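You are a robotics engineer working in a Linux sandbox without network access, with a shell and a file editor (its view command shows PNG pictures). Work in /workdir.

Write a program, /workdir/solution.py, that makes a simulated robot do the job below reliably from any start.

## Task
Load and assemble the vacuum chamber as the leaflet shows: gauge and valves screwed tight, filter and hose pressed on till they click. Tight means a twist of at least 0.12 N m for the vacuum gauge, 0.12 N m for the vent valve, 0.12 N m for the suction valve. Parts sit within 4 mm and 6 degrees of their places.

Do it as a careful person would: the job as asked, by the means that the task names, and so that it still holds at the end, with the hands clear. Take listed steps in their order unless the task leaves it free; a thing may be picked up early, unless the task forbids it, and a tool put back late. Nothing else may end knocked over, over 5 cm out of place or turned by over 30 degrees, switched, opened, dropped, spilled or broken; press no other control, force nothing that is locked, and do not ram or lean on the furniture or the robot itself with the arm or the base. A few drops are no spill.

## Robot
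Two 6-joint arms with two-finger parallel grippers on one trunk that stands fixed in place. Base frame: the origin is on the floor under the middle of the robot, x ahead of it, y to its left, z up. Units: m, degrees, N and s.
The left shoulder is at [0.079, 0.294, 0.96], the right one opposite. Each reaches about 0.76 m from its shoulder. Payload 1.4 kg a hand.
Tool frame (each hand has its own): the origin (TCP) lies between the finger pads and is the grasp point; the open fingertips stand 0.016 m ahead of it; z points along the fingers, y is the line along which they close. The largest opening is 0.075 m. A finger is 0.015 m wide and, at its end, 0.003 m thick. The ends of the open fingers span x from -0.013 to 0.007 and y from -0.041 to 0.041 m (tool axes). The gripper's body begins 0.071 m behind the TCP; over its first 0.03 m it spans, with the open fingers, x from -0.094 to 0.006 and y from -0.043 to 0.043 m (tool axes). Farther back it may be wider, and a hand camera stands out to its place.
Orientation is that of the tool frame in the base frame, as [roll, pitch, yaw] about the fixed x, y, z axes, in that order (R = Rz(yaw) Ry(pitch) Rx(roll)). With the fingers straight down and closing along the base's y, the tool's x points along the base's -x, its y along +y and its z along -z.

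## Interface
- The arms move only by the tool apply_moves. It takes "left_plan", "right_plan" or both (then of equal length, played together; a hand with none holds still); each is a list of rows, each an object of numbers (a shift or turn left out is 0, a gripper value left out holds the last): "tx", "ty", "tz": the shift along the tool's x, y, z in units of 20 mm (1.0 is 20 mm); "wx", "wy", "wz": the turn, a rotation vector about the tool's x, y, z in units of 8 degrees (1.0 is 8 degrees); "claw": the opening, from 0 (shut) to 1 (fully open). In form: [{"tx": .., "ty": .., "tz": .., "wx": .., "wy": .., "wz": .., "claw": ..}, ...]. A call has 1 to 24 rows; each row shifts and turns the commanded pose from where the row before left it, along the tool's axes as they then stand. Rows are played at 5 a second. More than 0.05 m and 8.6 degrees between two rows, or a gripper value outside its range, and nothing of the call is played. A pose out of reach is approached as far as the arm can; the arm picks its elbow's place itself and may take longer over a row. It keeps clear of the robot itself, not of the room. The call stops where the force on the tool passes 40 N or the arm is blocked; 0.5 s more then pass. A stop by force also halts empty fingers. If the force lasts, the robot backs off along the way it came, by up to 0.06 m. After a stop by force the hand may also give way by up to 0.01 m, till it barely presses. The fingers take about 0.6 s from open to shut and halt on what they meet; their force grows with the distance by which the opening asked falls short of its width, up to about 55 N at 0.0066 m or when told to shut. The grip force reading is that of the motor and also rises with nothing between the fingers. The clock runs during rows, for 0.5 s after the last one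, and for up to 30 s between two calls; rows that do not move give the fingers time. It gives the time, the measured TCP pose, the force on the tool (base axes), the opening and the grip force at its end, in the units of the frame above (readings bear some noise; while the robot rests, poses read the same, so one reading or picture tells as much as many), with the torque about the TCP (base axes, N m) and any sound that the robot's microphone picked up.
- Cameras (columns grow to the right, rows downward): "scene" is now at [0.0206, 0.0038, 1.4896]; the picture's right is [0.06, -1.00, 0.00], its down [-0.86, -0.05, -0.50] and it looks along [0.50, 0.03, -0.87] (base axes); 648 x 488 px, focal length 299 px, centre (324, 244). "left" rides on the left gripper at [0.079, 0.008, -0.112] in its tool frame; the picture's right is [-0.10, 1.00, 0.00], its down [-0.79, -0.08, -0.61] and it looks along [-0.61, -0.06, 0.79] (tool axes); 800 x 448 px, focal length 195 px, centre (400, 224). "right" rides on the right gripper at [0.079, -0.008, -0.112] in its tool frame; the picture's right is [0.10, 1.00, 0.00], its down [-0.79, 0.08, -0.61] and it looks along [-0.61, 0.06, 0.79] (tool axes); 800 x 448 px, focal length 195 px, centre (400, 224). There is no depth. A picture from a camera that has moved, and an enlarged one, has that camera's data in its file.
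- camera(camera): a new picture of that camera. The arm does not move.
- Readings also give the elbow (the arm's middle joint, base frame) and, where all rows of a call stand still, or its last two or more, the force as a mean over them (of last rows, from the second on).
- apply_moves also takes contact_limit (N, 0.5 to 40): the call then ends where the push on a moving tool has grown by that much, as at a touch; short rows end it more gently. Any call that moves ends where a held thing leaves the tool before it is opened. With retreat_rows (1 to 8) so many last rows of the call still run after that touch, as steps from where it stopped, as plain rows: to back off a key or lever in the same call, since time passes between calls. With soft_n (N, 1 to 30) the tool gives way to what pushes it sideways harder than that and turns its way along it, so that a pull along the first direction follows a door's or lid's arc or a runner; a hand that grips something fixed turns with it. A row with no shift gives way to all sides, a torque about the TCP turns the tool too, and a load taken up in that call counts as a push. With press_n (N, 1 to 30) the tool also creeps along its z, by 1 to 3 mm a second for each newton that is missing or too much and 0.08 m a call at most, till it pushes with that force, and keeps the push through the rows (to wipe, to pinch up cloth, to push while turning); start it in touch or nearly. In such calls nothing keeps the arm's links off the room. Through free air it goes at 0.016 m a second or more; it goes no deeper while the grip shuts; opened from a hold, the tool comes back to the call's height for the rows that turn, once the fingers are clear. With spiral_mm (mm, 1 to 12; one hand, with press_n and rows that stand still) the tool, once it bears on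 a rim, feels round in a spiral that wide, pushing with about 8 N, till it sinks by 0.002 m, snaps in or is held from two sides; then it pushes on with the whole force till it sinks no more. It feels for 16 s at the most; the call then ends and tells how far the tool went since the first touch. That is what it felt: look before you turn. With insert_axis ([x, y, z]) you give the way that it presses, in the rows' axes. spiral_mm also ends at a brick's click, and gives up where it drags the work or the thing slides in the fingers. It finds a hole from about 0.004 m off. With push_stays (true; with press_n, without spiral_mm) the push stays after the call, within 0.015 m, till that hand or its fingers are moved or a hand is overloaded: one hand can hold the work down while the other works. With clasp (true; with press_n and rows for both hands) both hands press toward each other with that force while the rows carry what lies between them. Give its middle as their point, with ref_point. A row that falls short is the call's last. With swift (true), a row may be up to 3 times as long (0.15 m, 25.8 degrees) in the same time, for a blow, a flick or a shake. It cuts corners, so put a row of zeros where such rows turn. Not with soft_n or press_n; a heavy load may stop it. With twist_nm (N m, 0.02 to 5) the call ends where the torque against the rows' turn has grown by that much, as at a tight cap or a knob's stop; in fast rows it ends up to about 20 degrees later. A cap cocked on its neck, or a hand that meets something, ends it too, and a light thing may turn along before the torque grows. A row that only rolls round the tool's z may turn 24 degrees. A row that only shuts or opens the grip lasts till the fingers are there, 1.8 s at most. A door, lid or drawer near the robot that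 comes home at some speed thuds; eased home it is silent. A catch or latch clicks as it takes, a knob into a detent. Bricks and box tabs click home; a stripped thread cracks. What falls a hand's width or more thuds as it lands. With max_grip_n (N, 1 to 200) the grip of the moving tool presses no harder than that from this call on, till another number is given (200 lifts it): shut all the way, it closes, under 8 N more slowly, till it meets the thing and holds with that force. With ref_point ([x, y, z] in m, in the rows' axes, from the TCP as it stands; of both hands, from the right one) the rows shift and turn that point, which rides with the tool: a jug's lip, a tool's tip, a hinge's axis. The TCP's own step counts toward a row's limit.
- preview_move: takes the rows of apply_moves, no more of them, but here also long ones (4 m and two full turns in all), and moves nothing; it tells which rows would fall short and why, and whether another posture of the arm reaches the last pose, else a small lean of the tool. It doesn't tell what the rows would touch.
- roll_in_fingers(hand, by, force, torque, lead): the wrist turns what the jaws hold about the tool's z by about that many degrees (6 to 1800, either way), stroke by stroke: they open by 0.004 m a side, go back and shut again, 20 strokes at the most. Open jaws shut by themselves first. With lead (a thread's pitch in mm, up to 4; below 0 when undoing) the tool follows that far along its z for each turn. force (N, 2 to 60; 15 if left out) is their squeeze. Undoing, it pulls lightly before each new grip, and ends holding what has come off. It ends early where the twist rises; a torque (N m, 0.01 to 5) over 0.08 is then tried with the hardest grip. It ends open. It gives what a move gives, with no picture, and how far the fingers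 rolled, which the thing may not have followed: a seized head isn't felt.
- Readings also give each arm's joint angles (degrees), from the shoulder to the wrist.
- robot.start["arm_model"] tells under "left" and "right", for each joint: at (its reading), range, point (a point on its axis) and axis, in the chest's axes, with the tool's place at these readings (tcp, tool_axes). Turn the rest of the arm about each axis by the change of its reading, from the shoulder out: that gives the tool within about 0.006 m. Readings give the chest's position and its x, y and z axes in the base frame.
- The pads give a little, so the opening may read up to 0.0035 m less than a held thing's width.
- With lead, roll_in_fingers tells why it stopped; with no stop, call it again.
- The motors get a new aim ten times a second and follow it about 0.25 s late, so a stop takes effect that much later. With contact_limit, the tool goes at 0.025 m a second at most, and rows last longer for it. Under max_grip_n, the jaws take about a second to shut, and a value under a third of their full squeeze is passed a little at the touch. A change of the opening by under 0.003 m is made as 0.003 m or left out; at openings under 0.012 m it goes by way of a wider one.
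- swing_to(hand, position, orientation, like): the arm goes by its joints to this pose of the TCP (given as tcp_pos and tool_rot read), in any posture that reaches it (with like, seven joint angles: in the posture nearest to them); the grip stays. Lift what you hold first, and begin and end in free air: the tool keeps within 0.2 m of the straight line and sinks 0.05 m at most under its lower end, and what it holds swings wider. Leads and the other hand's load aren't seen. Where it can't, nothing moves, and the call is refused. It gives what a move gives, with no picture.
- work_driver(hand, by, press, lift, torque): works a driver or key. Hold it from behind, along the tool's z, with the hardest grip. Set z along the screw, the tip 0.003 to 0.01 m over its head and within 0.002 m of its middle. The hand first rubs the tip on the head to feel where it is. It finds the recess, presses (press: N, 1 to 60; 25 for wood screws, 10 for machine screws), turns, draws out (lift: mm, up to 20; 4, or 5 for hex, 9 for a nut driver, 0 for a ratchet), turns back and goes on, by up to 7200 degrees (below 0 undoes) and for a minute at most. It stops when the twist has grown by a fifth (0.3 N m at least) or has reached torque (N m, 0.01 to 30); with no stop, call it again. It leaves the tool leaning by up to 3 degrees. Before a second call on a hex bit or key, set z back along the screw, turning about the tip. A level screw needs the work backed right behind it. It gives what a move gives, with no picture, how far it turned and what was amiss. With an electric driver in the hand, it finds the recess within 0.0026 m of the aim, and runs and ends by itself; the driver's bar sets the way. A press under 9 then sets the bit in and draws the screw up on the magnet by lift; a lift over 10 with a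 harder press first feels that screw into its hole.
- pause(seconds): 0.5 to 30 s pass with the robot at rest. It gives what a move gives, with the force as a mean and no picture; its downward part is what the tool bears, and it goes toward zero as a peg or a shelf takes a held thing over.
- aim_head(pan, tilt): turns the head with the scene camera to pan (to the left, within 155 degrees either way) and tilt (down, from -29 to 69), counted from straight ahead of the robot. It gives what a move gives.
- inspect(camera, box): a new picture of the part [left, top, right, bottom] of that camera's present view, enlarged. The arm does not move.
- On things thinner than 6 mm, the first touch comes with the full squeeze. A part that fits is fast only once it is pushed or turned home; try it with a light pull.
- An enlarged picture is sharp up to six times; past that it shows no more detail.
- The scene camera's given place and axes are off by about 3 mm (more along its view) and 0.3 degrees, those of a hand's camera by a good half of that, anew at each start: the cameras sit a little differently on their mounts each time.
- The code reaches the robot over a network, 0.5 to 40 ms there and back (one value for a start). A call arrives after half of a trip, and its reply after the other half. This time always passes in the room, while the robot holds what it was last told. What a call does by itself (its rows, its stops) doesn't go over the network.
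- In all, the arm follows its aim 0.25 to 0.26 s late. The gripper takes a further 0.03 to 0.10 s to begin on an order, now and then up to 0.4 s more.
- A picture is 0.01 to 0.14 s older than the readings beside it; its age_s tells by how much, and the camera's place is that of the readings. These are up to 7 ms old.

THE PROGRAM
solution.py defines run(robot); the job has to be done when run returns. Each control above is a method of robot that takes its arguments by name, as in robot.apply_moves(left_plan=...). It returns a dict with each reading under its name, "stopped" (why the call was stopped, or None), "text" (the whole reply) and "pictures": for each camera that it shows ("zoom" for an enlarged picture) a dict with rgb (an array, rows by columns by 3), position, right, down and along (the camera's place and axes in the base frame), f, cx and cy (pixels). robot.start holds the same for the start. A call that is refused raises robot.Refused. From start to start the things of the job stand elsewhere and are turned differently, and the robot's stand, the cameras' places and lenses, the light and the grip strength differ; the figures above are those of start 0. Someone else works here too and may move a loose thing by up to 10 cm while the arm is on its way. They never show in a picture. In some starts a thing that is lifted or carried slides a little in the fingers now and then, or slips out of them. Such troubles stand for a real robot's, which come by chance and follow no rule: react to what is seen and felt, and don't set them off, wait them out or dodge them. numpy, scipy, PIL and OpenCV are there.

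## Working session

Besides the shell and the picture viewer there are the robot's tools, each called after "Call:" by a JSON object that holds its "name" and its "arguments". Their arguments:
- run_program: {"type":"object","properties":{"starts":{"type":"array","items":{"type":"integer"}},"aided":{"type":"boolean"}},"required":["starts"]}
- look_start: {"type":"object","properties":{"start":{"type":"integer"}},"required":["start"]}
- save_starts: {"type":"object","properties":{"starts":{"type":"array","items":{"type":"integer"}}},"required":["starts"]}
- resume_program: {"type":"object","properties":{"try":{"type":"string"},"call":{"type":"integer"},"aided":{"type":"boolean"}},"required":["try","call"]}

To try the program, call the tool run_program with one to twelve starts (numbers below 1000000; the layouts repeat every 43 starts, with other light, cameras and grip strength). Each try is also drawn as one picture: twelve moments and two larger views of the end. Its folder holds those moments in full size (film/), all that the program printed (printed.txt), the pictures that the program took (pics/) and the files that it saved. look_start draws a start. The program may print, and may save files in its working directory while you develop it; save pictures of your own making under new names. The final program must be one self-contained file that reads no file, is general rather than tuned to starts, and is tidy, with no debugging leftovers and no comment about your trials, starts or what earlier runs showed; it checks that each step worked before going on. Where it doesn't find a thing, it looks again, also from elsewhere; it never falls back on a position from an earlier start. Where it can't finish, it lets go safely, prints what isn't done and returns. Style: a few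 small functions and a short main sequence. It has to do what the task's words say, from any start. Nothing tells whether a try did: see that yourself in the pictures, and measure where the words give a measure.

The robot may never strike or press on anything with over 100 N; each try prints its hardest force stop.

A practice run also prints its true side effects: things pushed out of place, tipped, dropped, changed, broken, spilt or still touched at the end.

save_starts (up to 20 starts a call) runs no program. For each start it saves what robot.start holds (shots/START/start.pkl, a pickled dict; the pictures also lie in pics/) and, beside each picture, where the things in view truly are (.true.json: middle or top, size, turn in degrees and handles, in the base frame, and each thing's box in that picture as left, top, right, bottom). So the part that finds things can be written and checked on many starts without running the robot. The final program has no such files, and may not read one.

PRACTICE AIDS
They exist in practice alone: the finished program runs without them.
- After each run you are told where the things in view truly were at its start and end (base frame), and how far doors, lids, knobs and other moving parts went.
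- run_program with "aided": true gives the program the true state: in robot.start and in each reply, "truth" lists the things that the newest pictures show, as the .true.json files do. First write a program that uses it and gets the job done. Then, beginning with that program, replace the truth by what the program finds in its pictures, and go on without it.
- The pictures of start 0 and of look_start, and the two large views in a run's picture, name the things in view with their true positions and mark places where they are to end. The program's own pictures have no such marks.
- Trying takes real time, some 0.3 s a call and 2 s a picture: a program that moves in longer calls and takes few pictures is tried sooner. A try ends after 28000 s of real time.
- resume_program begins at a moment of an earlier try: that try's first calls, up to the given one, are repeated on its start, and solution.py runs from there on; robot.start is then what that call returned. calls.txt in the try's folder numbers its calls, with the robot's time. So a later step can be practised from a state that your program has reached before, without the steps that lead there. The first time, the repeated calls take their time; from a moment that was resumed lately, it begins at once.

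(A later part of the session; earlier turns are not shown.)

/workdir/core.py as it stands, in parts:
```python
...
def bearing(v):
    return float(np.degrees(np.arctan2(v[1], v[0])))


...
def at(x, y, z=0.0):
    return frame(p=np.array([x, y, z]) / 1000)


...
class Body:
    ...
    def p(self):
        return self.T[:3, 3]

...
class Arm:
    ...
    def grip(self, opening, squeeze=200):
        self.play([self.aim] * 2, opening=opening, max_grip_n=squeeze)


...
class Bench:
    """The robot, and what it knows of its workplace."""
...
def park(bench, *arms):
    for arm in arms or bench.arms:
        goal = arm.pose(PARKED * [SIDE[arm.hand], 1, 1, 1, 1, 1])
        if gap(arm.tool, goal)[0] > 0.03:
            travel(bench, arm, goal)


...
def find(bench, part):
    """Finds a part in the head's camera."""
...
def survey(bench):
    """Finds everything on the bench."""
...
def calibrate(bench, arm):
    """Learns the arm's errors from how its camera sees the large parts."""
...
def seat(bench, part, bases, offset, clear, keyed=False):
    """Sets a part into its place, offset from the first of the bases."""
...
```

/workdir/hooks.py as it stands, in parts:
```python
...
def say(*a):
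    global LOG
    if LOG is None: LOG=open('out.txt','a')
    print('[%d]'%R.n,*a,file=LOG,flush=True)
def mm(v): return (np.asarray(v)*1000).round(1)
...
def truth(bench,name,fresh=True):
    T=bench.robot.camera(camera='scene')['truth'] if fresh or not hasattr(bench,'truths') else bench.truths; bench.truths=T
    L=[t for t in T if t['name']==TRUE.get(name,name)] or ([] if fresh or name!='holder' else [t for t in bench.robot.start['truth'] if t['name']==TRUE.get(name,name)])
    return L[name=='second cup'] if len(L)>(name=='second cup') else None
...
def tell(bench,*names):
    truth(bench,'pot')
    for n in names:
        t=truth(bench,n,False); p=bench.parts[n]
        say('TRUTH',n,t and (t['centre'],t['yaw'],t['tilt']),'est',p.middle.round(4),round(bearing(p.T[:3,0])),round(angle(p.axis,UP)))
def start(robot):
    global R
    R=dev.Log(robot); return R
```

```bash
cd /workdir && cat src/f_arm.py src/g_plan.py
```

```text
# ---------------------------------------------------------------- the arms

FINGER = [[(6, 0, 16), (6, 3, 16), (-8, 0, 16), (-8, 3, 16), (6, 0, -40), (6, 17, -40), (-67, 0, -40), (-67, 17, -40)],
          [(6, 0, -40), (6, 17, -40), (-67, 0, -40), (-67, 17, -40), (-96, 0, -53), (-96, 22, -53),
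           (6, 0, -64), (6, 24, -64), (-96, 0, -64), (-96, 24, -64)]]
PALM = [box('black', (-94, 6), (-45, 45), (-101, -60)), box('black', (-78, -10), (-34, 34), (-170, -101)),
        box('black', (58, 98), (-26, 26), (-140, -96)), box('black', (-10, 70), (-18, 18), (-155, -125))]
LINK_RADIUS = 0.045
SAG = np.array([0, 0, 2.0, 4.8, 5.3, 0])
FRICTION = np.array([0.2, 0.72, -0.5, 0.35, 0.35, 0.28])
HOME = np.array([0, 30, 80, 70, 90, 0.0])
ERROR_SPREAD = np.r_[0.6, 0.6, 0.6, 4, 4, 4, [0.005] * 3, spread(0.25, 0.25, 1.5, 2)]


@lru_cache(None)
def gripper(opening):
    """Solids of the hand at this opening (mm), and points on them."""
    fingers = [Solid('black', (np.array(piece) + [0, opening / 2, 0]) * [1, side, 1] / 1000) for side in (1, -1) for piece in FINGER]
    spacings = [0.006, 0.012, 0.006, 0.012] + [0.018] * len(PALM)
    return fingers + PALM, np.vstack([solid.skin(s) for solid, s in zip(fingers + PALM, spacings)])


def sag(hand, q):
    """Degrees by which the hand's weight bends each joint."""
    T, points, axes = chain(hand, q)
    return SAG * (np.cross(carry(T, [-0.03, 0, -0.11]) - points, -UP) * axes).sum(1)


class Arm:
    """One arm. Its poses are true ones: the readings, corrected by the errors that its camera has shown."""

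    def __init__(self, robot, hand):
        self.robot, self.hand, self.load = robot, hand, None
        self.note(robot.start)
        self.aim = self.read
        self.wide = Picture.of(robot.start['pictures'][hand])
        self.mount = inv(self.read) @ self.wide.camera.T
        self.set_errors(np.zeros(15))

    def note(self, reply):
        get = lambda name: reply[f'{self.hand}_{name}']
        self.read = frame(Rotation.from_euler('xyz', get('tool_rot'), degrees=True).as_matrix(), get('tcp_pos'))
        self.q = mirrored(self.hand, np.delete(get('joint angles'), 2))
        self.width, self.force, self.reply = get('width'), np.array(get('wrist_force')), reply

    def set_errors(self, errors):
        """Offsets of the six joints, a shift of the whole arm, and a twist of the camera on its mount."""
        self.errors, self.offsets = errors, errors[:6]
        self.shift = errors[6:9] + (chain(self.hand, HOME)[0] - chain(self.hand, HOME + errors[:6])[0])[:3, 3]
        self.eye = self.mount @ frame(rot(errors[9:12]), errors[12:])

    def pose(self, q):
        return shifted(chain(self.hand, q + self.offsets + sag(self.hand, q))[0], self.shift)

    def posture(self, T):
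        """The joint readings that put the tool truly at T, or None."""
        q = solve_arm(self.hand, shifted(T, -self.shift))
        return None if q is None else q - self.offsets - sag(self.hand, q)

    def corrected(self, q, read):
        return self.pose(q) @ inv(chain(self.hand, q)[0]) @ read

    @property
    def tool(self):
        return self.corrected(self.q, self.read)

    def bodies(self):
        """The hand and the links, as they block a camera's view."""
        joints = chain(self.hand, self.q)[1]
        links = [Body(frame(align(UP, b - a), a), [Round('white', -40, 1000 * length(b - a) + 30, 1000 * LINK_RADIUS)])
                 for a, b in zip(joints[1:4], joints[2:5])]
        return [Body(self.tool, gripper(round(self.width * 1000))[0]), *links]

    def look(self, points=None):
        """A picture of the hand's camera, enlarged on these points if any are given."""
        self.wide.camera.T = self.tool @ self.eye
        if points is None:
            picture = Picture.of(self.robot.camera(camera=self.hand)['pictures'][self.hand])
        else:
            picture = Picture.of(self.robot.inspect(camera=self.hand, box=self.wide.box_around(points))['pictures']['zoom'])
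        picture.camera = Body(self.wide.camera.T)
        return picture

    def play(self, aims, step=0.045, opening=None, **options):
        """Takes the aim through these poses (as they are read); tells why it was stopped, if it was."""
        poses = [self.aim]
        for T in aims:
            distance, degrees = gap(poses[-1], T)
            n, start = max(1, int(np.ceil(max(distance / step, degrees / 8.3)))), poses[-1]
            poses += [blend(start, T, k / n) for k in range(1, n + 1)]
        claw = {} if opening is None else {'claw': float(np.clip(opening / 0.075, 0, 1))}
        for k in range(0, len(poses) - 1, 24):
            part = poses[k:k + 25]
            moves = [inv(a) @ b for a, b in zip(part, part[1:])]
            values = [np.r_[m[:3, 3] / 0.02, np.degrees(rotvec(m[:3, :3])) / 8].round(5).tolist() for m in moves]
            rows = [dict(zip(('tx', 'ty', 'tz', 'wx', 'wy', 'wz'), v), **claw) for v in values]
            self.note(self.robot.apply_moves(**{self.hand + '_plan': rows}, **options))
            stopped = self.reply['stopped'] or ('out of reach' if 'out of reach' in self.reply['text'] else None)
            if stopped or 'press_n' in options:
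                self.aim = self.read
                return stopped
            self.aim = part[-1]

    def aim_for(self, T):
        q = self.posture(T)
        if joint_room(q) < 0:
            raise Trouble(f'a pose is out of the {self.hand} arm\'s reach')
        return chain(self.hand, q)[0]

    def line(self, goal, step=0.02, **options):
        """Goes straight to the true pose goal."""
        return self.play([self.aim_for(goal)], step, **options)

    def settle(self, goal, tolerance=0.001):
        """Comes to rest exactly at the goal: a dying wiggle of the joints takes up their friction."""
        aim = self.aim_for(goal)
        q = solve_arm(self.hand, aim)
        wiggle = np.r_[np.linspace(2.2, 0.6, 10) * (-1) ** np.arange(10), 0]
        for _ in range(3):
            stopped = self.play([aim] + [chain(self.hand, q + k * FRICTION)[0] for k in wiggle])
            self.aim = self.read
            if stopped or gap(self.read, aim)[0] < tolerance:
                return stopped

    def grip(self, opening, squeeze=200):
        self.play([self.aim] * 2, opening=opening, max_grip_n=squeeze)
# ---------------------------------------------------------------- the workplace, and ways through it

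HOVER = 0.04
PARKED = np.array([65, 0, 100, 65, 90, 0.0])


class Bench:
    """The robot, and what it knows of its workplace."""

    def __init__(self, robot):
        self.robot, self.scene = robot, None
        self.arms = [Arm(robot, hand) for hand in SIDE]
        self.parts = {part.name: part for part in kit()}
        self.table = Body(frame(p=TABLE * UP), [box('grey', (150, 1000), (-900, 900), (-100, 0))])
        self.trunk = Body(np.eye(4), [box('grey', (-300, 165), (-425, 425), (850, 900)), box('black', (-100, 50), (-60, 60), (900, 1500))])
        self.clutter = {}

    def known(self, *without):
        return [part for part in self.parts.values() if part.T is not None and part not in without]

    def obstacles(self, *without):
        return [self.table, self.trunk, *self.clutter.values(), *self.known(*without)]

    def blockers(self):
        return [*self.known(), *(body for arm in self.arms for body in arm.bodies())]

    def glance(self, points):
        """A picture of the head's camera, enlarged on these points."""
        picture = Picture.of(self.robot.inspect(camera='scene', box=self.scene.box_around(points))['pictures']['zoom'])
        picture.camera = Body(self.scene.camera.T)
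        return picture


def clearance(points, radii, obstacles, least=0.04):
    """The least gap between these balls and the obstacles, if it is under least."""
    for body in obstacles:
        near = np.linalg.norm(points - body.middle, axis=1) - radii < body.radius + least
        if near.any():
            least = min(least, (body.distance(points[near]) - radii[near]).min())
    return least


def arm_balls(arm, q, T, opening):
    """Balls that stand for the forearm, the wrist and the hand; the fingertips may come nearer to things than the rest."""
    joints, points = chain(arm.hand, q)[1], gripper(round(opening * 1000))[1]
    links = np.vstack([np.linspace(joints[2], joints[3], 7), np.linspace(joints[3], joints[4], 3)])
    radii = np.interp(points[:, 2], [-0.1, -0.04, 0.01], [0.008, 0.003, -0.002])
    return np.vstack([links, carry(T, points)]), np.r_[np.full(len(links), LINK_RADIUS), radii]


def strain(arm, T):
    """How near the arm comes to its limits at the pose T and over it; infinite if it can't get there."""
    postures = [arm.posture(T), arm.posture(shifted(T, HOVER * UP))]
    room = min(map(joint_room, postures))
    return np.inf if room < 3 else max(0, 1 - room / 15) + max(0, 1 - postures[1][2] / 45) + (angle(T[:3, 2], -UP) / 70) ** 2


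def crowding(arm, T, opening, obstacles):
    """How near the arm comes to things at the pose T; infinite if it would touch them."""
    free = clearance(*arm_balls(arm, arm.posture(T), T, opening), obstacles, 0.008)
    return np.inf if free < 0.0025 else 1 - free / 0.008


class Grasp:
    """A way to hold a part: the tool's pose in the part's frame, and how wide the fingers come and go."""

    def __init__(self, arm, part, pose, width, opening, cost):
        self.arm, self.part, self.pose, self.width, self.opening, self.cost = arm, part, pose, width, opening, cost


def grasps(bench, part, arms, wanted=lambda T: True):
    """The ways to take a part as it lies, the best first."""
    found, obstacles = [], bench.obstacles()
    lowest = part.hull[:, 2].min()
    sunk = TABLE - lowest if lowest < TABLE + 0.005 else 0
    level = bearing(part.T[2, :3]) if abs(part.axis[2]) < 0.98 else 0
    for spin, pitch, (out, height, width) in product(range(0, 360, 15), part.pitches, part.holds):
        deep = spun(np.eye(4), level + spin) @ tool_down([0, out / 1000, height / 1000], 0, pitch)
        T = shifted(part.T, sunk * UP) @ deep
        if angle(T[:3, 2], -UP) > 56 or abs(T[2, 1]) > 0.3 or not wanted(T):
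            continue
        for arm in arms:
            effort = strain(arm, T) + 2 * abs(T[2, 1])
            for back, extra in product((0, 4, 7, 9, 10.5, 12), (24, 12)) if effort < np.inf else ():
                pose, opening = deep @ at(0, 0, -back), min(width + extra, 75) / 1000
                if carry(T, np.array([[6, 0, 16 - back], [-8, 0, 16 - back]]) / 1000)[:, 2].min() < TABLE + 0.0007:
                    continue
                cost = effort + back / 10 + 0.3 * (extra < 20) + crowding(arm, T @ at(0, 0, -back), opening, obstacles)
                if cost < np.inf and not part.pinched(pose, width):
                    found.append(Grasp(arm, part, pose, width / 1000, opening, cost))
                    break
    return sorted(found, key=lambda grasp: grasp.cost)


def best_move(bench, options, goals):
    """The grasp and the goal (one of these poses of the part) that go best together, or None."""
    best, least = None, np.inf
    for grasp in options:
        obstacles = bench.obstacles(grasp.part)
        efforts = [(grasp.cost + strain(grasp.arm, goal @ grasp.pose) + extra, goal) for goal, extra in goals if grasp.cost < least]
        for effort, goal in sorted(efforts, key=lambda pair: pair[0]):
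            if effort < least:
                cost = effort + crowding(grasp.arm, goal @ grasp.pose, grasp.width + 0.009, obstacles)
                best, least = ((grasp, goal), cost) if cost < least else (best, least)
    return best


def lifted(arm, T, height, upright):
    """A posture with the tool at that height, drawn in and leaning out as far as that needs."""
    outward = unit(flat(T[:3, 3] - shoulder(arm.hand)))
    for k in range(25):
        R = turn(np.cross(outward, UP), 0 if upright else 2.5 * k) @ T[:3, :3]
        q = arm.posture(frame(R, flat(T[:3, 3]) + height * UP - outward * k * (0.006 if upright else 0.002)))
        if joint_room(q) > 1.5:
            return q


def route(arm, stations, upright):
    """Postures, a row apart, on the way through these; a load that has to stay upright is kept so."""
    path = []
    for a, b in zip(stations, stations[1:]):
        distance, degrees = gap(arm.pose(a), arm.pose(b))
        n = int(max(distance / 0.036, degrees / 7.5, np.abs(b - a).max() / 7.5)) + 1
        path += list(np.linspace(a, b, n + 1)[1:])
    if upright:
        poses = [arm.pose(q) for q in path]
        path = [arm.posture(frame(align((T @ arm.held)[:3, 2], UP) @ T[:3, :3], T[:3, 3])) for T in poses]
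    return path if min(map(joint_room, path)) > 0.5 else None


def way_free(arm, q, opening, obstacles):
    T = arm.pose(q)
    points, radii = arm_balls(arm, q, T, opening)
    if arm.load:
        points, radii = np.vstack([points, carry(T @ arm.held, arm.load.skin)]), np.r_[radii, np.zeros(len(arm.load.skin))]
    return clearance(points, radii, obstacles)


def travel(bench, arm, goal, opening=None):
    """Takes the tool to the goal, over whatever stands in the way."""
    start, end = arm.posture(arm.tool), arm.posture(goal)
    if start is None or joint_room(end) < 0.5:
        raise Trouble(f'a pose is out of the {arm.hand} arm\'s reach')
    obstacles, wide = bench.obstacles(arm.load), max(arm.width, opening or 0)
    upright = bool(arm.load) and arm.load.pitches is LEVEL
    ends = [(arm.pose(q)[:3, 3], way_free(arm, q, wide, obstacles)) for q in (start, end)]
    best, shortfall = None, np.inf
    for rise in (None, 0, 0.03, 0.06, 0.09, 0.12, 0.16, 0.2):
        over = [] if rise is None else [lifted(arm, T, max(p[2] for p, _ in ends) + rise, upright) for T in (arm.tool, goal)]
        path = None if any(q is None for q in over) else route(arm, [start, *over, end], upright)
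        if path:
            needs = [min(0.03, *(free + 0.25 * length(arm.pose(q)[:3, 3] - p) - 0.004 for p, free in ends)) for q in path]
            lack = max(need - way_free(arm, q, wide, obstacles) for q, need in zip(path, needs))
            best, shortfall = (path, lack) if lack < shortfall else (best, shortfall)
        if shortfall <= 0:
            break
    if shortfall > 0.02:
        raise Trouble(f'the {arm.hand} arm finds no free way')
    stopped = arm.play([chain(arm.hand, q)[0] for q in best], opening=opening)
    if stopped:
        raise Trouble(f'the {arm.hand} arm was stopped: {stopped}')


def park(bench, *arms):
    for arm in arms or bench.arms:
        goal = arm.pose(PARKED * [SIDE[arm.hand], 1, 1, 1, 1, 1])
        if gap(arm.tool, goal)[0] > 0.03:
            travel(bench, arm, goal)
```

```bash
cd /workdir && cat src/h_find.py src/i_job.py hooks.py x1.py src/dev.py cl.py mont.py build.py
```

```text
# ---------------------------------------------------------------- finding the parts

def likeness(maps):
    """For each colour, how much each pixel looks like it (0 to 1)."""
    grey = (np.abs(maps[..., 1:]) < 0.25).all(-1)
    maps = maps - (np.median(maps[grey], axis=0) if grey.any() else 0)
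    return {name: np.float32(np.exp(-0.5 * (((maps - mean) / width) ** 2).sum(-1)))
            for name, (mean, width) in COLOURS.items() if width}


def paint(picture, part, T, origin, pitch, size):
    """Which colour the part would show in each cell of a grid over the picture."""
    names, labels = list(COLOURS), np.zeros((size, size), np.uint8)
    for solid in sorted(part.solids, key=lambda s: -length(carry(T, s.corners.mean(0)) - picture.camera.p) * (s.corners.max() < 0.05) - (s.corners.max() >= 0.05) * 9):
        cells = (picture.project(carry(T, solid.corners)) - origin) / pitch
        cv2.fillConvexPoly(labels, cv2.convexHull(np.int32(cells * 16)), names.index(solid.colour), shift=4)
    return labels


def match(picture, part, centre, turns, reach):
    """Score and pose of the best match of the part's colours within reach of centre, among these orientations."""
    cell = part.radius / 30
    picture = picture.reduced(centre, 2 / cell)
    half, wide = 38, 38 + int(reach / cell)
    middle, pitch = picture.project(centre), cell * picture.scale(centre)
    like = likeness(picture.sample(middle + pitch * np.stack(np.meshgrid(*[np.arange(-wide, wide + 1)] * 2), -1)))
    colours = {solid.colour for solid in part.solids} & set(like)
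    best = -np.inf, None
    for R in turns:
        labels = paint(picture, part, frame(R, centre - R @ part.pivot), middle - half * pitch, pitch, 2 * half + 1)
        scores = sum(cv2.matchTemplate(like[c] - 0.25, np.float32(labels == list(COLOURS).index(c)), cv2.TM_CCORR) for c in colours)
        _, score, _, place = cv2.minMaxLoc(scores)
        if score > best[0]:
            point = picture.camera.p + picture.rays(middle + pitch * (np.array(place) + half - wide)) * length(centre - picture.camera.p)
            best = score, frame(R, point - R @ part.pivot)
    return best


def resting_turns(part):
    """The orientations in which a part may lie."""
    spins = part.spins[::4] if len(part.spins) > 4 else [0]
    return [turn(UP, yaw) @ turn([0, 1, 0], tilt) @ turn(UP, spin)
            for tilt in part.rests for yaw in (range(0, 360, 12) if tilt % 180 else [0]) for spin in spins]


def spin_to_fit(picture, part, blockers=(), within=180):
    """Turns a part about its axis to where its edges agree best with the picture."""
    start, small = part.T, picture.reduced(part.middle, 60 / part.radius)

    def score(spin):
        part.T = spun(start, spin)
        return Outline(small, part, blockers).agreement()
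    part.T = spun(start, max([s for s in part.spins if abs(wrap(s, len(part.spins) * part.spins.step)) <= within], key=score))


def put_down(picture, part, height):
    """Slides a part along the line of sight till its lowest point is at that height."""
    sight = part.middle - picture.camera.p
    part.T = shifted(part.T, sight * (height - part.hull[:, 2].min()) / sight[2])


def doubt_of(part, sideways=5, height=3):
    level = part.rests == (0,)
    return spread(0.5 if level else 12, 12 if len(part.spins) > 1 or not level else 0, sideways, height)


def find(bench, part):
    """Finds a part in the head's camera."""
    centre, yaw = bench.hint(part)
    part.T = frame(turn(UP, yaw), centre - part.pivot)
    picture = bench.glance(centre + 0.7 * part.radius * np.array(list(product((-1, 1), repeat=3))))
    if part.rests != (0,):
        part.T = match(picture, part, centre, resting_turns(part), 0.01)[1]
        fit([picture], [part], {part: doubt_of(part)}, reaches=(3, 1.5))
        spin_to_fit(picture, part) if len(part.spins) > 1 else None
    else:
        part.T[2, 3] = TABLE
    fit([picture], [part], {part: doubt_of(part, 5, 2)}, bench.blockers())
    return picture


def survey(bench):
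    """Finds everything on the bench."""
    bench.robot.aim_head(pan=0, tilt=60)
    bench.scene = Picture.of(bench.robot.camera(camera='scene')['pictures']['scene'])
    big = [part for part in bench.parts.values() if part.rests == (0,)]
    pictures = [find(bench, part) for part in big]
    for part, picture in zip(big, pictures):
        put_down(picture, part, TABLE + part.corners[:, 2].min())
        part.T, picture.camera = frame(turn(UP, bearing(part.T[:3, 0])), part.p), bench.scene.camera
    doubts = {bench.scene.camera: spread(0.3, 0.3, 3, 5), **{part: doubt_of(part, 5, 0) * [0, 0, 1, 1, 1, 0] for part in big}}
    fit(pictures, big, doubts, reaches=(2.5, 1.2))
    for part in bench.parts.values():
        if part not in big:
            find(bench, part)


def wrist_guess(arm, picture, parts, blockers):
    """Offsets of the wrist's joints that bring the parts' outlines near to the picture's edges."""
    outlines = [Outline(picture, part, blockers) for part in parts]
    points, normals, contrast = [np.vstack(x)[::3] for x in zip(*((o.points(), o.normals(), unit(o.contrast)) for o in outlines))]
    coarse = picture.reduced(points.mean(0), picture.scale(points.mean(0)) / 3)

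    def score(offsets):
        arm.set_errors(np.r_[0, 0, 0, offsets, np.zeros(9)])
        picture.camera.T = arm.tool @ arm.eye
        pixels = coarse.project(points)[None]
        return np.tanh(3 * ((coarse.sample(pixels + 0.6 * normals) - coarse.sample(pixels - 0.6 * normals))[0] * contrast).sum(1)).sum()
    score(max(product(np.arange(-6, 6.1, 1.2), repeat=3), key=score))


def calibrate(bench, arm):
    """Learns the arm's errors from how its camera sees the large parts."""
    parts, sightings, side = [part for part in bench.known() if part.rests == (0,)], [], -SIDE[arm.hand]

    def misfit(errors):
        arm.set_errors(errors * ERROR_SPREAD)
        misses = [errors]
        for q, read, points, seen in sightings:
            local = carry(inv(arm.corrected(q, read) @ arm.eye), points)
            misses.append(np.cross(local, unit(seen)).ravel() / 0.001 * (6 / len(points)) ** 0.5)
        return np.concatenate(misses)

    for x, y, yaw, pitch in ((0.42, 0.14, 25, 15), (0.42, 0.1, 95, 5), (0.45, 0.08, 35, 40), (0.42, 0.16, -50, 5)):
        travel(bench, arm, tool_down([x, -side * y, TABLE + 0.18], side * yaw, pitch))
        picture, hand = arm.look(), arm.bodies()[:1]
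        if not sightings:
            wrist_guess(arm, picture, parts, [*hand, *parts])
        fit([picture], parts, {picture.camera: spread(1, 1, 5, 5)}, arm.bodies()[:1], (10, 5, 2.5))
        outlines = [o for o in (Outline(picture, part, [*hand, *parts]) for part in parts) if o.agreement() > 0.4]
        if len(outlines) > 1:
            points = np.vstack([o.points()[::8] for o in outlines])
            sightings.append((arm.q, arm.read, points, carry(inv(picture.camera.T), points)))
            misfit(least_squares(misfit, arm.errors / ERROR_SPREAD, diff_step=1e-3, x_scale=1.0).x)
    if len(sightings) < 2:
        raise Trouble(f'the {arm.hand} camera does not see the parts')
    park(bench, arm)
# ---------------------------------------------------------------- taking and placing

def inspect_part(bench, arm, part):
    """Measures a lying part with the hand's camera."""
    picture, blockers = arm.look(part.middle + (part.hull - part.middle) * (1 + 0.012 / part.radius)), bench.blockers()
    before = part.T
    fit([picture], [part], {part: doubt_of(part)}, blockers, (8, 4, 2))
    if len(part.spins) > 1 and part.rests != (0,):
        spin_to_fit(picture, part, blockers)
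    fit([picture], [part], {part: doubt_of(part, 3)}, blockers, (2, 1, 0.5))
    if agreement(picture, part, blockers) < 0.35:
        part.T = before
        raise Trouble(f'the {part.name} is not where it was')


def hover_over(part, grasp):
    """The tool's pose over a grasp, with the fingertips clear of the part."""
    T = part.T @ grasp.pose
    return shifted(T, UP * max(0.025, part.hull[:, 2].max() + 0.026 - T[2, 3]))


def take(bench, part, plan):
    """Picks a part up by the grasp that plan chooses from those on offer; gives the goal that goes with it."""
    grasp, goal = plan(grasps(bench, part, bench.arms))
    arm = grasp.arm
    park(bench, *(other for other in bench.arms if other is not arm))
    for _ in range(3):
        over = hover_over(part, grasp)
        travel(bench, arm, over, grasp.opening)
        inspect_part(bench, arm, part)
        grasp, goal = plan(grasps(bench, part, [arm], lambda T: gap(T, over)[1] < 20) or grasps(bench, part, [arm]))
        distance, degrees = gap(hover_over(part, grasp), over)
        if distance < 0.015 and degrees < 12:
            break
    arm.settle(hover_over(part, grasp), 0.0015)
    arm.line(shifted(part.T @ grasp.pose, -0.002 * UP), 0.012, opening=grasp.opening)
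    arm.grip(0, part.squeeze)
    arm.load, arm.held = part, inv(arm.tool) @ part.T
    arm.line(shifted(arm.tool, HOVER * UP), 0.012)
    if abs(arm.width - grasp.width + 0.002) > 0.005:
        let_go(arm, grasp.opening)
        raise Trouble(f'the fingers missed the {part.name}')
    return arm, goal


def let_go(arm, opening):
    if arm.load:
        arm.load.T, arm.load = arm.tool @ arm.held, None
    arm.grip(opening)


def measure(bench, arm, bases):
    """Measures the part in the hand and the parts that it goes on."""
    part = arm.load
    part.T = arm.tool @ arm.held
    blockers = bench.blockers()
    close = arm.look(part.hull)
    fit([close], [part], {part: spread(5, 8 if len(part.spins) > 1 else 0, 3, 3)}, blockers, (6, 3, 1.5))
    if len(part.spins) > 1 and part.rests != (0,):
        spin_to_fit(close, part, blockers, 45)
    fit([close], [part], {part: spread(3, 5 if len(part.spins) > 1 else 0, 2, 2)}, blockers, (2, 1, 0.5))
    arm.held = inv(arm.tool) @ part.T
    wide = arm.look(np.vstack([base.hull for base in bases]))
    fit([wide], bases, {base: doubt_of(base, 3, 2) for base in bases}, blockers, (5, 2.5, 1.2))
    return agreement(close, part, blockers), agreement(wide, bases[0], blockers)


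def line_up(bench, arm, bases, place, heights, tolerance):
    """Brings the part in the hand exactly over its place, a function of the bases' poses."""
    part = arm.load
    travel(bench, arm, shifted(place(), heights[0] * UP) @ inv(arm.held))
    for k in range(5):
        measure(bench, arm, bases)
        off = length(flat(part.p - place()[:3, 3]))
        if k >= len(heights) - 1 and off < tolerance and angle(part.axis, UP) < 1.5:
            return
        arm.settle(shifted(place(), heights[min(k + 1, len(heights) - 1)] * UP) @ inv(arm.held))


def seat(bench, part, bases, offset, clear, keyed=False):
    """Sets a part into its place, offset from the first of the bases."""
    def place(turned):
        return frame(turn(UP, bearing(turned[:3, 0])), carry(bases[0].T, offset[:3, 3]))
    goals = [(spun(bases[0].T @ offset, spin), 0) for spin in keyed or range(0, 360, 15)]
    arm, goal = take(bench, part, lambda options: best_move(bench, options, goals))
    line_up(bench, arm, bases, lambda: place(goal), [clear + 0.035, clear + 0.01], 0.0012)
    arm.line(shifted(place(goal), -0.005 * UP) @ inv(arm.held), 0.008)
    print(part.name, 'short by', (arm.tool @ arm.held)[:3, 3] - place(goal)[:3, 3], arm.force)
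    let_go(arm, arm.width + 0.011)
    arm.line(shifted(arm.tool, (clear + 0.02) * UP), 0.015)
    part.T, part.base = place(goal), bases[0]
import sys, time, os, traceback; sys.path.insert(0,'/workdir/src')
import dev
LOG=None; R=None
def say(*a):
    global LOG
    if LOG is None: LOG=open('out.txt','a')
    print('[%d]'%R.n,*a,file=LOG,flush=True)
def mm(v): return (np.asarray(v)*1000).round(1)
_agreement=agreement; _fit=fit
NF=[0]
def fit(pictures,bodies,doubts,blockers=(),reaches=(5,2.5,1.2,0.6)):
    before=[b.T for b in doubts]; O=_fit(pictures,bodies,doubts,blockers,reaches)
    if len(pictures)<3 and reaches[-1]<=2.5 and not (len(reaches)==3 and reaches[-1] in (2,1.5)):
      for p in pictures:
        os_=[Outline(p,b,[*blockers,*bodies]) for b in bodies]; NF[0]+=1
        name='f%03d_%03d_%s.jpg'%(R.n,NF[0],getattr(bodies[0],'name','x').replace(' ','_')); cv2.imwrite(name,dev.draw(p,os_,gain=min(2.5,110/np.median(p.rgb))),[1,80])
        say('   fit',name,[round(_agreement(p,b,[*blockers,*bodies]),2) for b in bodies],[(mm(b.p-T[:3,3]).tolist(),round(float(gap(b.T,T)[1]),1)) for b,T in zip(doubts,before)])
    return O
def traced(name):
    f=globals()[name]
    def g(*a,**k):
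        t=time.process_time(); say('>',name,*[getattr(x,'name',getattr(x,'hand','')) for x in a if hasattr(x,'name') or hasattr(x,'hand')])
        try: return f(*a,**k)
        except Trouble as e: say('  TROUBLE in',name,e); raise
        finally:
            if time.process_time()-t>3: say('<',name,'cpu %.1f'%(time.process_time()-t))
    globals()[name]=g
TRUE={'pot':'chamber pot','carrier':'cup carrier','first cup':'silicone cup','second cup':'silicone cup','gasket':'rim gasket','lid':'chamber lid','gauge':'vacuum gauge','filter':'air filter','coupler':'hose coupler','holder':'fittings holder'}
def truth(bench,name,fresh=True):
    T=bench.robot.camera(camera='scene')['truth'] if fresh or not hasattr(bench,'truths') else bench.truths; bench.truths=T
    L=[t for t in T if t['name']==TRUE.get(name,name)] or ([] if fresh or name!='holder' else [t for t in bench.robot.start['truth'] if t['name']==TRUE.get(name,name)])
    return L[name=='second cup'] if len(L)>(name=='second cup') else None
def hint(bench,part):
    t=truth(bench,part.name,False); return np.array(t['centre']),t['yaw']
Bench.hint=hint
def tell(bench,*names):
    truth(bench,'pot')
    for n in names:
        t=truth(bench,n,False); p=bench.parts[n]
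        say('TRUTH',n,t and (t['centre'],t['yaw'],t['tilt']),'est',p.middle.round(4),round(bearing(p.T[:3,0])),round(angle(p.axis,UP)))
def start(robot):
    global R
    R=dev.Log(robot); return R
for n in ('take','travel','line_up','measure','seat','calibrate','survey','grasps','best_move'): traced(n)
def run(robot):
    bench=Bench(start(robot)); P=bench.parts
    park(bench); survey(bench); tell(bench,*P)
    for arm in bench.arms:
        calibrate(bench,arm); say(arm.hand,arm.errors[:6].round(2),mm(arm.errors[6:9]),np.degrees(arm.errors[9:12]).round(2),mm(arm.errors[12:]))
    pot=P['pot']
    try:
        seat(bench,P['carrier'],[pot],at(0,0,6),0.08,keyed=(0,180)); park(bench); tell(bench,'pot','carrier')
        for n,x in (('first cup',42),('second cup',-42)):
            c=P['carrier']; x=42 if (n=='first cup')==(c.T[1,0]*(P['first cup'].p[1]-P['second cup'].p[1])>0) else -42
            seat(bench,P[n],[c,pot],at(x,0,3.8),0.076); park(bench); tell(bench,'pot','carrier',n)
        seat(bench,P['gasket'],[pot],at(0,0,74.5),0.011); park(bench); tell(bench,'pot','gasket')
        seat(bench,P['lid'],[P['gasket'],pot],at(0,0,8.6),0.008,keyed=(bearing(pot.T[:3,0])-bearing(P['gasket'].T[:3,0]),)); park(bench); tell(bench,'pot','gasket','lid')
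    except Exception: say(traceback.format_exc()); print(traceback.format_exc()[-600:])
    import pickle; pickle.dump(({n:p.T for n,p in P.items()},[a.errors for a in bench.arms],bench.scene.camera.T),open('state.pkl','wb'))
"""development helpers: logging proxy"""
import pickle, time, numpy as np
np.set_printoptions(precision=4,suppress=True,linewidth=170)
class Log:
    def __init__(self, robot):
        self._r=robot; self.start=robot.start; self.Refused=robot.Refused; self.n=0; self.npic=0
        self.f=open('log.pkl','wb'); self.tag=''
        self._dump('start',{},robot.start)
    def _dump(self,name,k,r):
        c={a:b for a,b in r.items() if a!='pictures'}
        c['pictures']={a:{x:y for x,y in b.items() if x!='rgb'} for a,b in r.get('pictures',{}).items()}
        pickle.dump(dict(n=self.n,call=name,args=k,reply=c,npic=self.npic,tag=self.tag,real=time.time()),self.f); self.f.flush()
    def __getattr__(self,name):
        fn=getattr(self._r,name)
        def call(**k):
            r=fn(**k); self.n+=1
            if r.get('pictures'): self.npic+=1
            self._dump(name,k,r); return r
        return call
def load(path):
    out=[]
    with open(path+'/log.pkl','rb') as f:
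        while True:
            try: out.append(pickle.load(f))
            except EOFError: return out
def pics(path):
    import cv2,glob
    files=sorted(glob.glob(path+'/pics/*.png'),key=lambda f:int(f.split('/')[-1].split('_')[0])); out=[]; last=None
    byk={}
    for f in files: byk.setdefault(f.split('_')[-1][:-4],[]).append(f)
    L=load(path)
    need={}
    for e in L:
        for c in e['reply']['pictures']: need[c]=need.get(c,0)+1
    for c in byk: byk[c]=byk[c][max(0,len(byk[c])-need.get(c,0)):]
    for e in L:
        if 'left_tcp_pos' in e['reply']: last=e['reply']
        for c,p in e['reply']['pictures'].items():
            if not byk.get(c): continue
            f=byk[c].pop(0)
            out.append(dict(p,rgb=cv2.imread(f)[:,:,::-1].copy(),n=e['n'],tag=e['tag'],cam=e['args'].get('camera',c),kind=c,state=last,file=f,truth=e['reply'].get('truth')))
    return out
def draw(pic,outlines,scale=1,gain=1.0):
    import cv2
    im=cv2.convertScaleAbs(cv2.resize(np.ascontiguousarray(pic.rgb[:,:,::-1]),None,fx=scale,fy=scale,interpolation=cv2.INTER_CUBIC),alpha=gain)
    for o in outlines:
        if o.picture is not pic or not len(o.local): continue
        off,cl=o.offsets(3)
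        for (u,v),f,c in zip((o.pixels()+0.5)*scale-0.5,off,cl):
            cv2.circle(im,(int(u*16),int(v*16)),14,(0,255,0) if abs(f)<1.3 and c>0.3 else (255,0,255),-1,cv2.LINE_AA,4)
    return im
import sys; sys.path.insert(0,'/workdir/src')
from dev import *
L=load(sys.argv[1]); a=int(sys.argv[2]) if len(sys.argv)>2 else 0; b=int(sys.argv[3]) if len(sys.argv)>3 else 9999
for e in L:
    if not a<=e['n']<=b or e['call'] in('inspect','camera','start'): continue
    A=e['args']; r=e['reply']; h=A.get('hand') or ('left' if 'left_plan' in A else 'right'); rows=A.get(h+'_plan',[])
    o={k:(np.round(v,2).tolist() if isinstance(v,list) else v) for k,v in A.items() if 'plan' not in k and k!='hand'}
    print(e['n'],e['call'][:5],h[0],len(rows),'claw %.2f'%rows[-1]['claw'] if rows and 'claw' in rows[-1] else '',o or '','t',r['time_s'],r[h+'_tcp_pos'],'w',r[h+'_width'],'g',r[h+'_grip_force'],'F',r[h+'_wrist_force'],'Mz',r[h+'_moment'][2],r['stopped'] or '',
      *[l for l in r['text'].split('\n') if not l.startswith(('left_','right_','time_s','chest','head','left joints','right joints')) and l!=r['stopped']])
import sys, cv2, numpy as np
def mont(files, out, cols=2, scale=1.0):
    ims=[cv2.imread(f) if isinstance(f,str) else f for f in files]
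    ims=[cv2.resize(i,None,fx=scale,fy=scale,interpolation=cv2.INTER_CUBIC if scale>1 else cv2.INTER_AREA) if scale!=1 else i for i in ims]
    h=max(i.shape[0] for i in ims); w=max(i.shape[1] for i in ims)
    rows=(len(ims)+cols-1)//cols
    M=np.zeros((rows*h,cols*w,3),np.uint8)
    for k,i in enumerate(ims):
        M[(k//cols)*h:(k//cols)*h+i.shape[0],(k%cols)*w:(k%cols)*w+i.shape[1]]=i
    cv2.imwrite(out,M)
if __name__=='__main__':
    mont(sys.argv[4:],sys.argv[1],int(sys.argv[2]),float(sys.argv[3]))
import sys,glob
core='\n\n'.join(open(f).read().rstrip('\n')+'\n' for f in sorted(glob.glob('/workdir/src/[a-z]_*.py')))
open('/workdir/core.py','w').write(core)
tail=''.join('\n\n'+open('/workdir/'+f).read() for f in sys.argv[1:])
open('/workdir/solution.py','w').write(core+tail)
```

```bash
cd /workdir && ls runs/011_start4 && cat runs/011_start4/out.txt | tail -40 && python cl.py runs/011_start4 36 50
```

```text
calls.txt
f006_001_pot.jpg
f007_002_carrier.jpg
f008_003_first_cup.jpg
f009_004_second_cup.jpg
f010_005_gasket.jpg
f011_006_lid.jpg
f012_007_holder.jpg
f013_008_suction_valve.jpg
f013_009_suction_valve.jpg
f014_010_vent_valve.jpg
f014_011_vent_valve.jpg
f015_012_gauge.jpg
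f015_013_gauge.jpg
f016_014_filter.jpg
f016_015_filter.jpg
f017_016_coupler.jpg
f017_017_coupler.jpg
f020_018_pot.jpg
f022_019_pot.jpg
f024_020_pot.jpg
f026_021_pot.jpg
f029_022_pot.jpg
f031_023_pot.jpg
f033_024_pot.jpg
f035_025_pot.jpg
f039_026_carrier.jpg
f041_027_carrier.jpg
film
film.png
log.pkl
out.txt
pics
printed.txt
solution.py
state.pkl
[36] > seat carrier
[36] > take carrier
[36] > grasps carrier
[36] > best_move
[36] > travel left
[39]    fit f039_026_carrier.jpg [0.68] [([0.0, -0.0, 0.0], 0.2)]
[39] > grasps carrier
[39] > best_move
[39] > travel left
[41]    fit f041_027_carrier.jpg [0.68] [([0.0, -0.0, 0.1], 0.2)]
[41] > grasps carrier
[41] > best_move
[45] > line_up left
[45] > travel left
[46]   TROUBLE in travel the left arm was stopped: stopped in row 5 (left hand): the held thing left the tool; the commanded pose is now the measured one
[46]   TROUBLE in line_up the left arm was stopped: stopped in row 5 (left hand): the held thing left the tool; the commanded pose is now the measured one
[46]   TROUBLE in seat the left arm was stopped: stopped in row 5 (left hand): the held thing left the tool; the commanded pose is now the measured one
[46] Traceback (most recent call last):
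  File "solution.py", line 1118, in run
    seat(bench,P['carrier'],[pot],at(0,0,6),0.08,keyed=(0,180)); park(bench); tell(bench,'pot','carrier')
    ~~~~^^^^^^^^^^^^^^^^^^^^^^^^^^^^^^^^^^^^^^^^^^^^^^^^^^^^^^^
  File "solution.py", line 1087, in g
    try: return f(*a,**k)
                ~^^^^^^^^
  File "solution.py", line 1057, in seat
    line_up(bench, arm, bases, lambda: place(goal), [clear + 0.035, clear + 0.01], 0.0012)
    ~~~~~~~^^^^^^^^^^^^^^^^^^^^^^^^^^^^^^^^^^^^^^^^^^^^^^^^^^^^^^^^^^^^^^^^^^^^^^^^^^^^^^^
  File "solution.py", line 1087, in g
    try: return f(*a,**k)
                ~^^^^^^^^
  File "solution.py", line 1042, in line_up
    travel(bench, arm, shifted(place(), heights[0] * UP) @ inv(arm.held))
    ~~~~~~^^^^^^^^^^^^^^^^^^^^^^^^^^^^^^^^^^^^^^^^^^^^^^^^^^^^^^^^^^^^^^^
  File "solution.py", line 1087, in g
    try: return f(*a,**k)
                ~^^^^^^^^
  File "solution.py", line 823, in travel
    raise Trouble(f'the {arm.hand} arm was stopped: {stopped}')
<run_path>.Trouble: the left arm was stopped: stopped in row 5 (left hand): the held thing left the tool; the commanded pose is now the measured one

36 apply r 13   t 45.6 [0.1852, -0.5671, 0.9972] w 0.0751 g 0.1 F [0.9, -1.4, -0.4] Mz -0.03 
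37 apply l 24 claw 0.53  t 51.3 [0.3352, 0.2615, 0.8867] w 0.0389 g 0.1 F [-1.3, -0.2, 1.4] Mz 0.01 
38 apply l 2 claw 0.53  t 52.2 [0.3219, 0.2649, 0.8352] w 0.0389 g 0.0 F [1.6, -1.1, 2.0] Mz -0.02 
40 apply l 2 claw 0.53  t 53.3 [0.323, 0.2643, 0.8309] w 0.0389 g 0.1 F [-0.2, 1.0, 0.1] Mz -0.03 
42 apply l 12   t 56.4 [0.3243, 0.2661, 0.83] w 0.0389 g 0.1 F [-0.2, 0.4, -0.1] Mz 0.02 
43 apply l 4 claw 0.53  t 57.7 [0.327, 0.2658, 0.7965] w 0.0389 g 0.0 F [-0.2, 0.1, 0.7] Mz 0.01 
44 apply l 2 claw 0.00 {'max_grip_n': 30} t 59.8 [0.3262, 0.2655, 0.7958] w 0.0152 g 26.3 F [0.1, -1.4, 2.1] Mz 0.0 
45 apply l 4   t 61.1 [0.3244, 0.2658, 0.832] w 0.0152 g 26.7 F [-0.1, -0.1, -2.0] Mz 0.0 
46 apply l 10   t 63.2 [0.3538, 0.2199, 0.9241] w 0.0 g 20.7 F [0.0, -1.2, 0.6] Mz 0.0 stopped in row 5 (left hand): the held thing left the tool; the commanded pose is now the measured one
```

View /workdir/runs/011_start4/film.png

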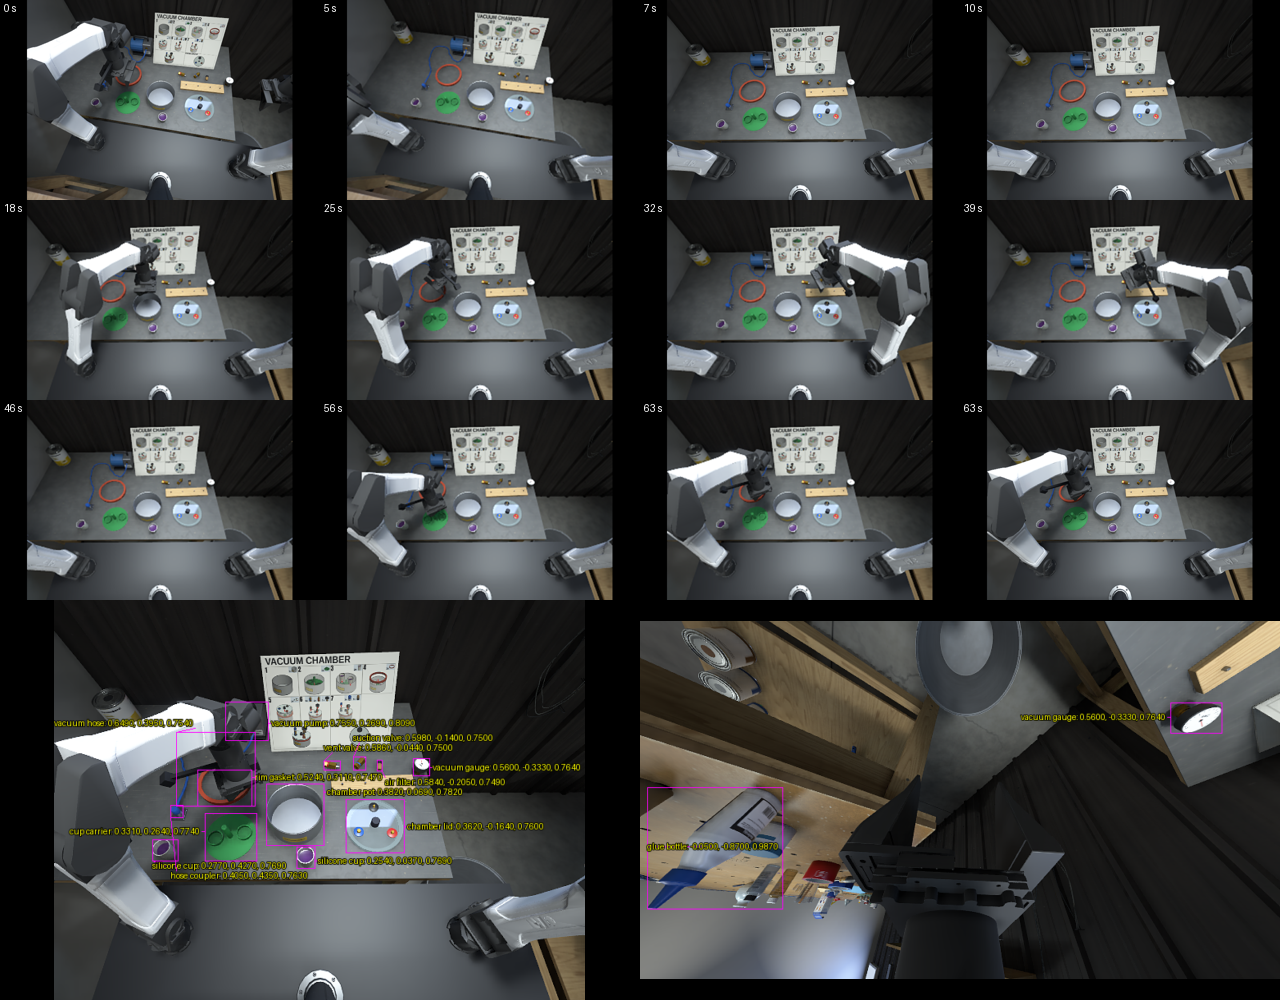

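```bash
cd /workdir && cat > x1.py <<'EOF'
def again(bench,part,f):
    for k in range(3):
        try: return f()
        except Trouble as e:
            say('RETRY',part.name,e)
            for a in bench.arms:
                if a.load:
                    a.load=None; a.grip(0.05)
            park(bench); truth(bench,'pot'); find(bench,part)
def run(robot):
    bench=Bench(start(robot)); P=bench.parts
    park(bench); survey(bench); tell(bench,*P)
    for arm in bench.arms:
        calibrate(bench,arm); say(arm.hand,arm.errors[:6].round(2),mm(arm.errors[6:9]),np.degrees(arm.errors[9:12]).round(2),mm(arm.errors[12:]))
    pot=P['pot']; P['carrier'].squeeze=55
    try:
        again(bench,P['carrier'],lambda:seat(bench,P['carrier'],[pot],at(0,0,6),0.08,keyed=(0,180))); park(bench); tell(bench,'pot','carrier')
        for n,x in (('first cup',42),('second cup',-42)):
            c=P['carrier']; x=42 if (n=='first cup')==(c.T[1,0]*(P['first cup'].p[1]-P['second cup'].p[1])>0) else -42
            again(bench,P[n],lambda:seat(bench,P[n],[c,pot],at(x,0,3.8),0.076)); park(bench); tell(bench,'pot','carrier',n)
        again(bench,P['gasket'],lambda:seat(bench,P['gasket'],[pot],at(0,0,74.5),0.011)); park(bench); tell(bench,'pot','gasket')
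        again(bench,P['lid'],lambda:seat(bench,P['lid'],[P['gasket'],pot],at(0,0,8.6),0.008,keyed=(bearing(pot.T[:3,0])-bearing(P['gasket'].T[:3,0]),))); park(bench); tell(bench,'pot','gasket','lid')
    except Exception: say(traceback.format_exc()); print(traceback.format_exc()[-600:])
    import pickle; pickle.dump(({n:p.T for n,p in P.items()},[a.errors for a in bench.arms],bench.scene.camera.T),open('state.pkl','wb'))
EOF
python build.py hooks.py x1.py
```

```text
(no output)
```

Call:
{"name": "run_program", "arguments": {"starts": [4], "aided": true}}

```text
start 4: the program ran to its end; ended at 278 s after 174 calls; force stops 0; side effects: none; picture: runs/012_start4/film.png
truly, at the start (base frame, m): chamber pot middle [0.382, 0.069, 0.782], turned -90.0 degrees; cup carrier middle [0.328, 0.263, 0.774], turned -79.0 degrees; silicone cup middle [0.277, 0.427, 0.769], turned -133.0 degrees; silicone cup middle [0.254, 0.037, 0.769], turned 107.0 degrees; rim gasket middle [0.524, 0.311, 0.747], turned -89.0 degrees; chamber lid middle [0.362, -0.164, 0.76], turned -93.0 degrees; vacuum gauge middle [0.56, -0.333, 0.764], turned 44.0 degrees; vent valve middle [0.586, -0.044, 0.75], turned -18.0 degrees; suction valve middle [0.598, -0.14, 0.75], turned 50.0 degrees; air filter middle [0.584, -0.205, 0.749], turned 95.0 degrees; hose coupler middle [0.405, 0.435, 0.763], turned -90.0 degrees; fittings holder middle [0.507, -0.174, 0.752], turned -88.0 degrees; vacuum hose middle [0.649, 0.395, 0.754]
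truly, at the end (base frame, m): chamber pot middle [0.382, 0.069, 0.782], turned -90.0 degrees; cup carrier middle [0.384, 0.069, 0.78], turned -91.0 degrees; silicone cup middle [0.383, 0.115, 0.786], turned -152.0 degrees; silicone cup middle [0.384, 0.027, 0.779], turned 91.0 degrees; rim gasket middle [0.385, 0.065, 0.829], turned -134.0 degrees; chamber lid middle [0.385, 0.064, 0.85], turned -91.0 degrees; vacuum gauge middle [0.56, -0.333, 0.764], turned 44.0 degrees; vent valve middle [0.586, -0.044, 0.75], turned -18.0 degrees; suction valve middle [0.598, -0.14, 0.75], turned 50.0 degrees; air filter middle [0.584, -0.205, 0.749], turned 95.0 degrees; hose coupler middle [0.405, 0.435, 0.763], turned -90.0 degrees; twine middle [0.15, -0.89, 0.935], turned -90.0 degrees; glue bottle middle [-0.05, -0.87, 0.987], turned -80.0 degrees
carrier short by [ 0.0007 -0.0021  0.0044] [ 2.2 -1.   1.7]
first cup short by [ 0.0041 -0.0021  0.0154] [-0.6 -0.6  8.5]
second cup short by [ 0.0006 -0.0004  0.0027] [-1.2 -1.6  1.2]
gasket short by [ 0.0041 -0.0032  0.0105] [0.  0.1 4.2]
lid short by [-0.0004  0.0011  0.0135] [2.  2.2 2.3]
```

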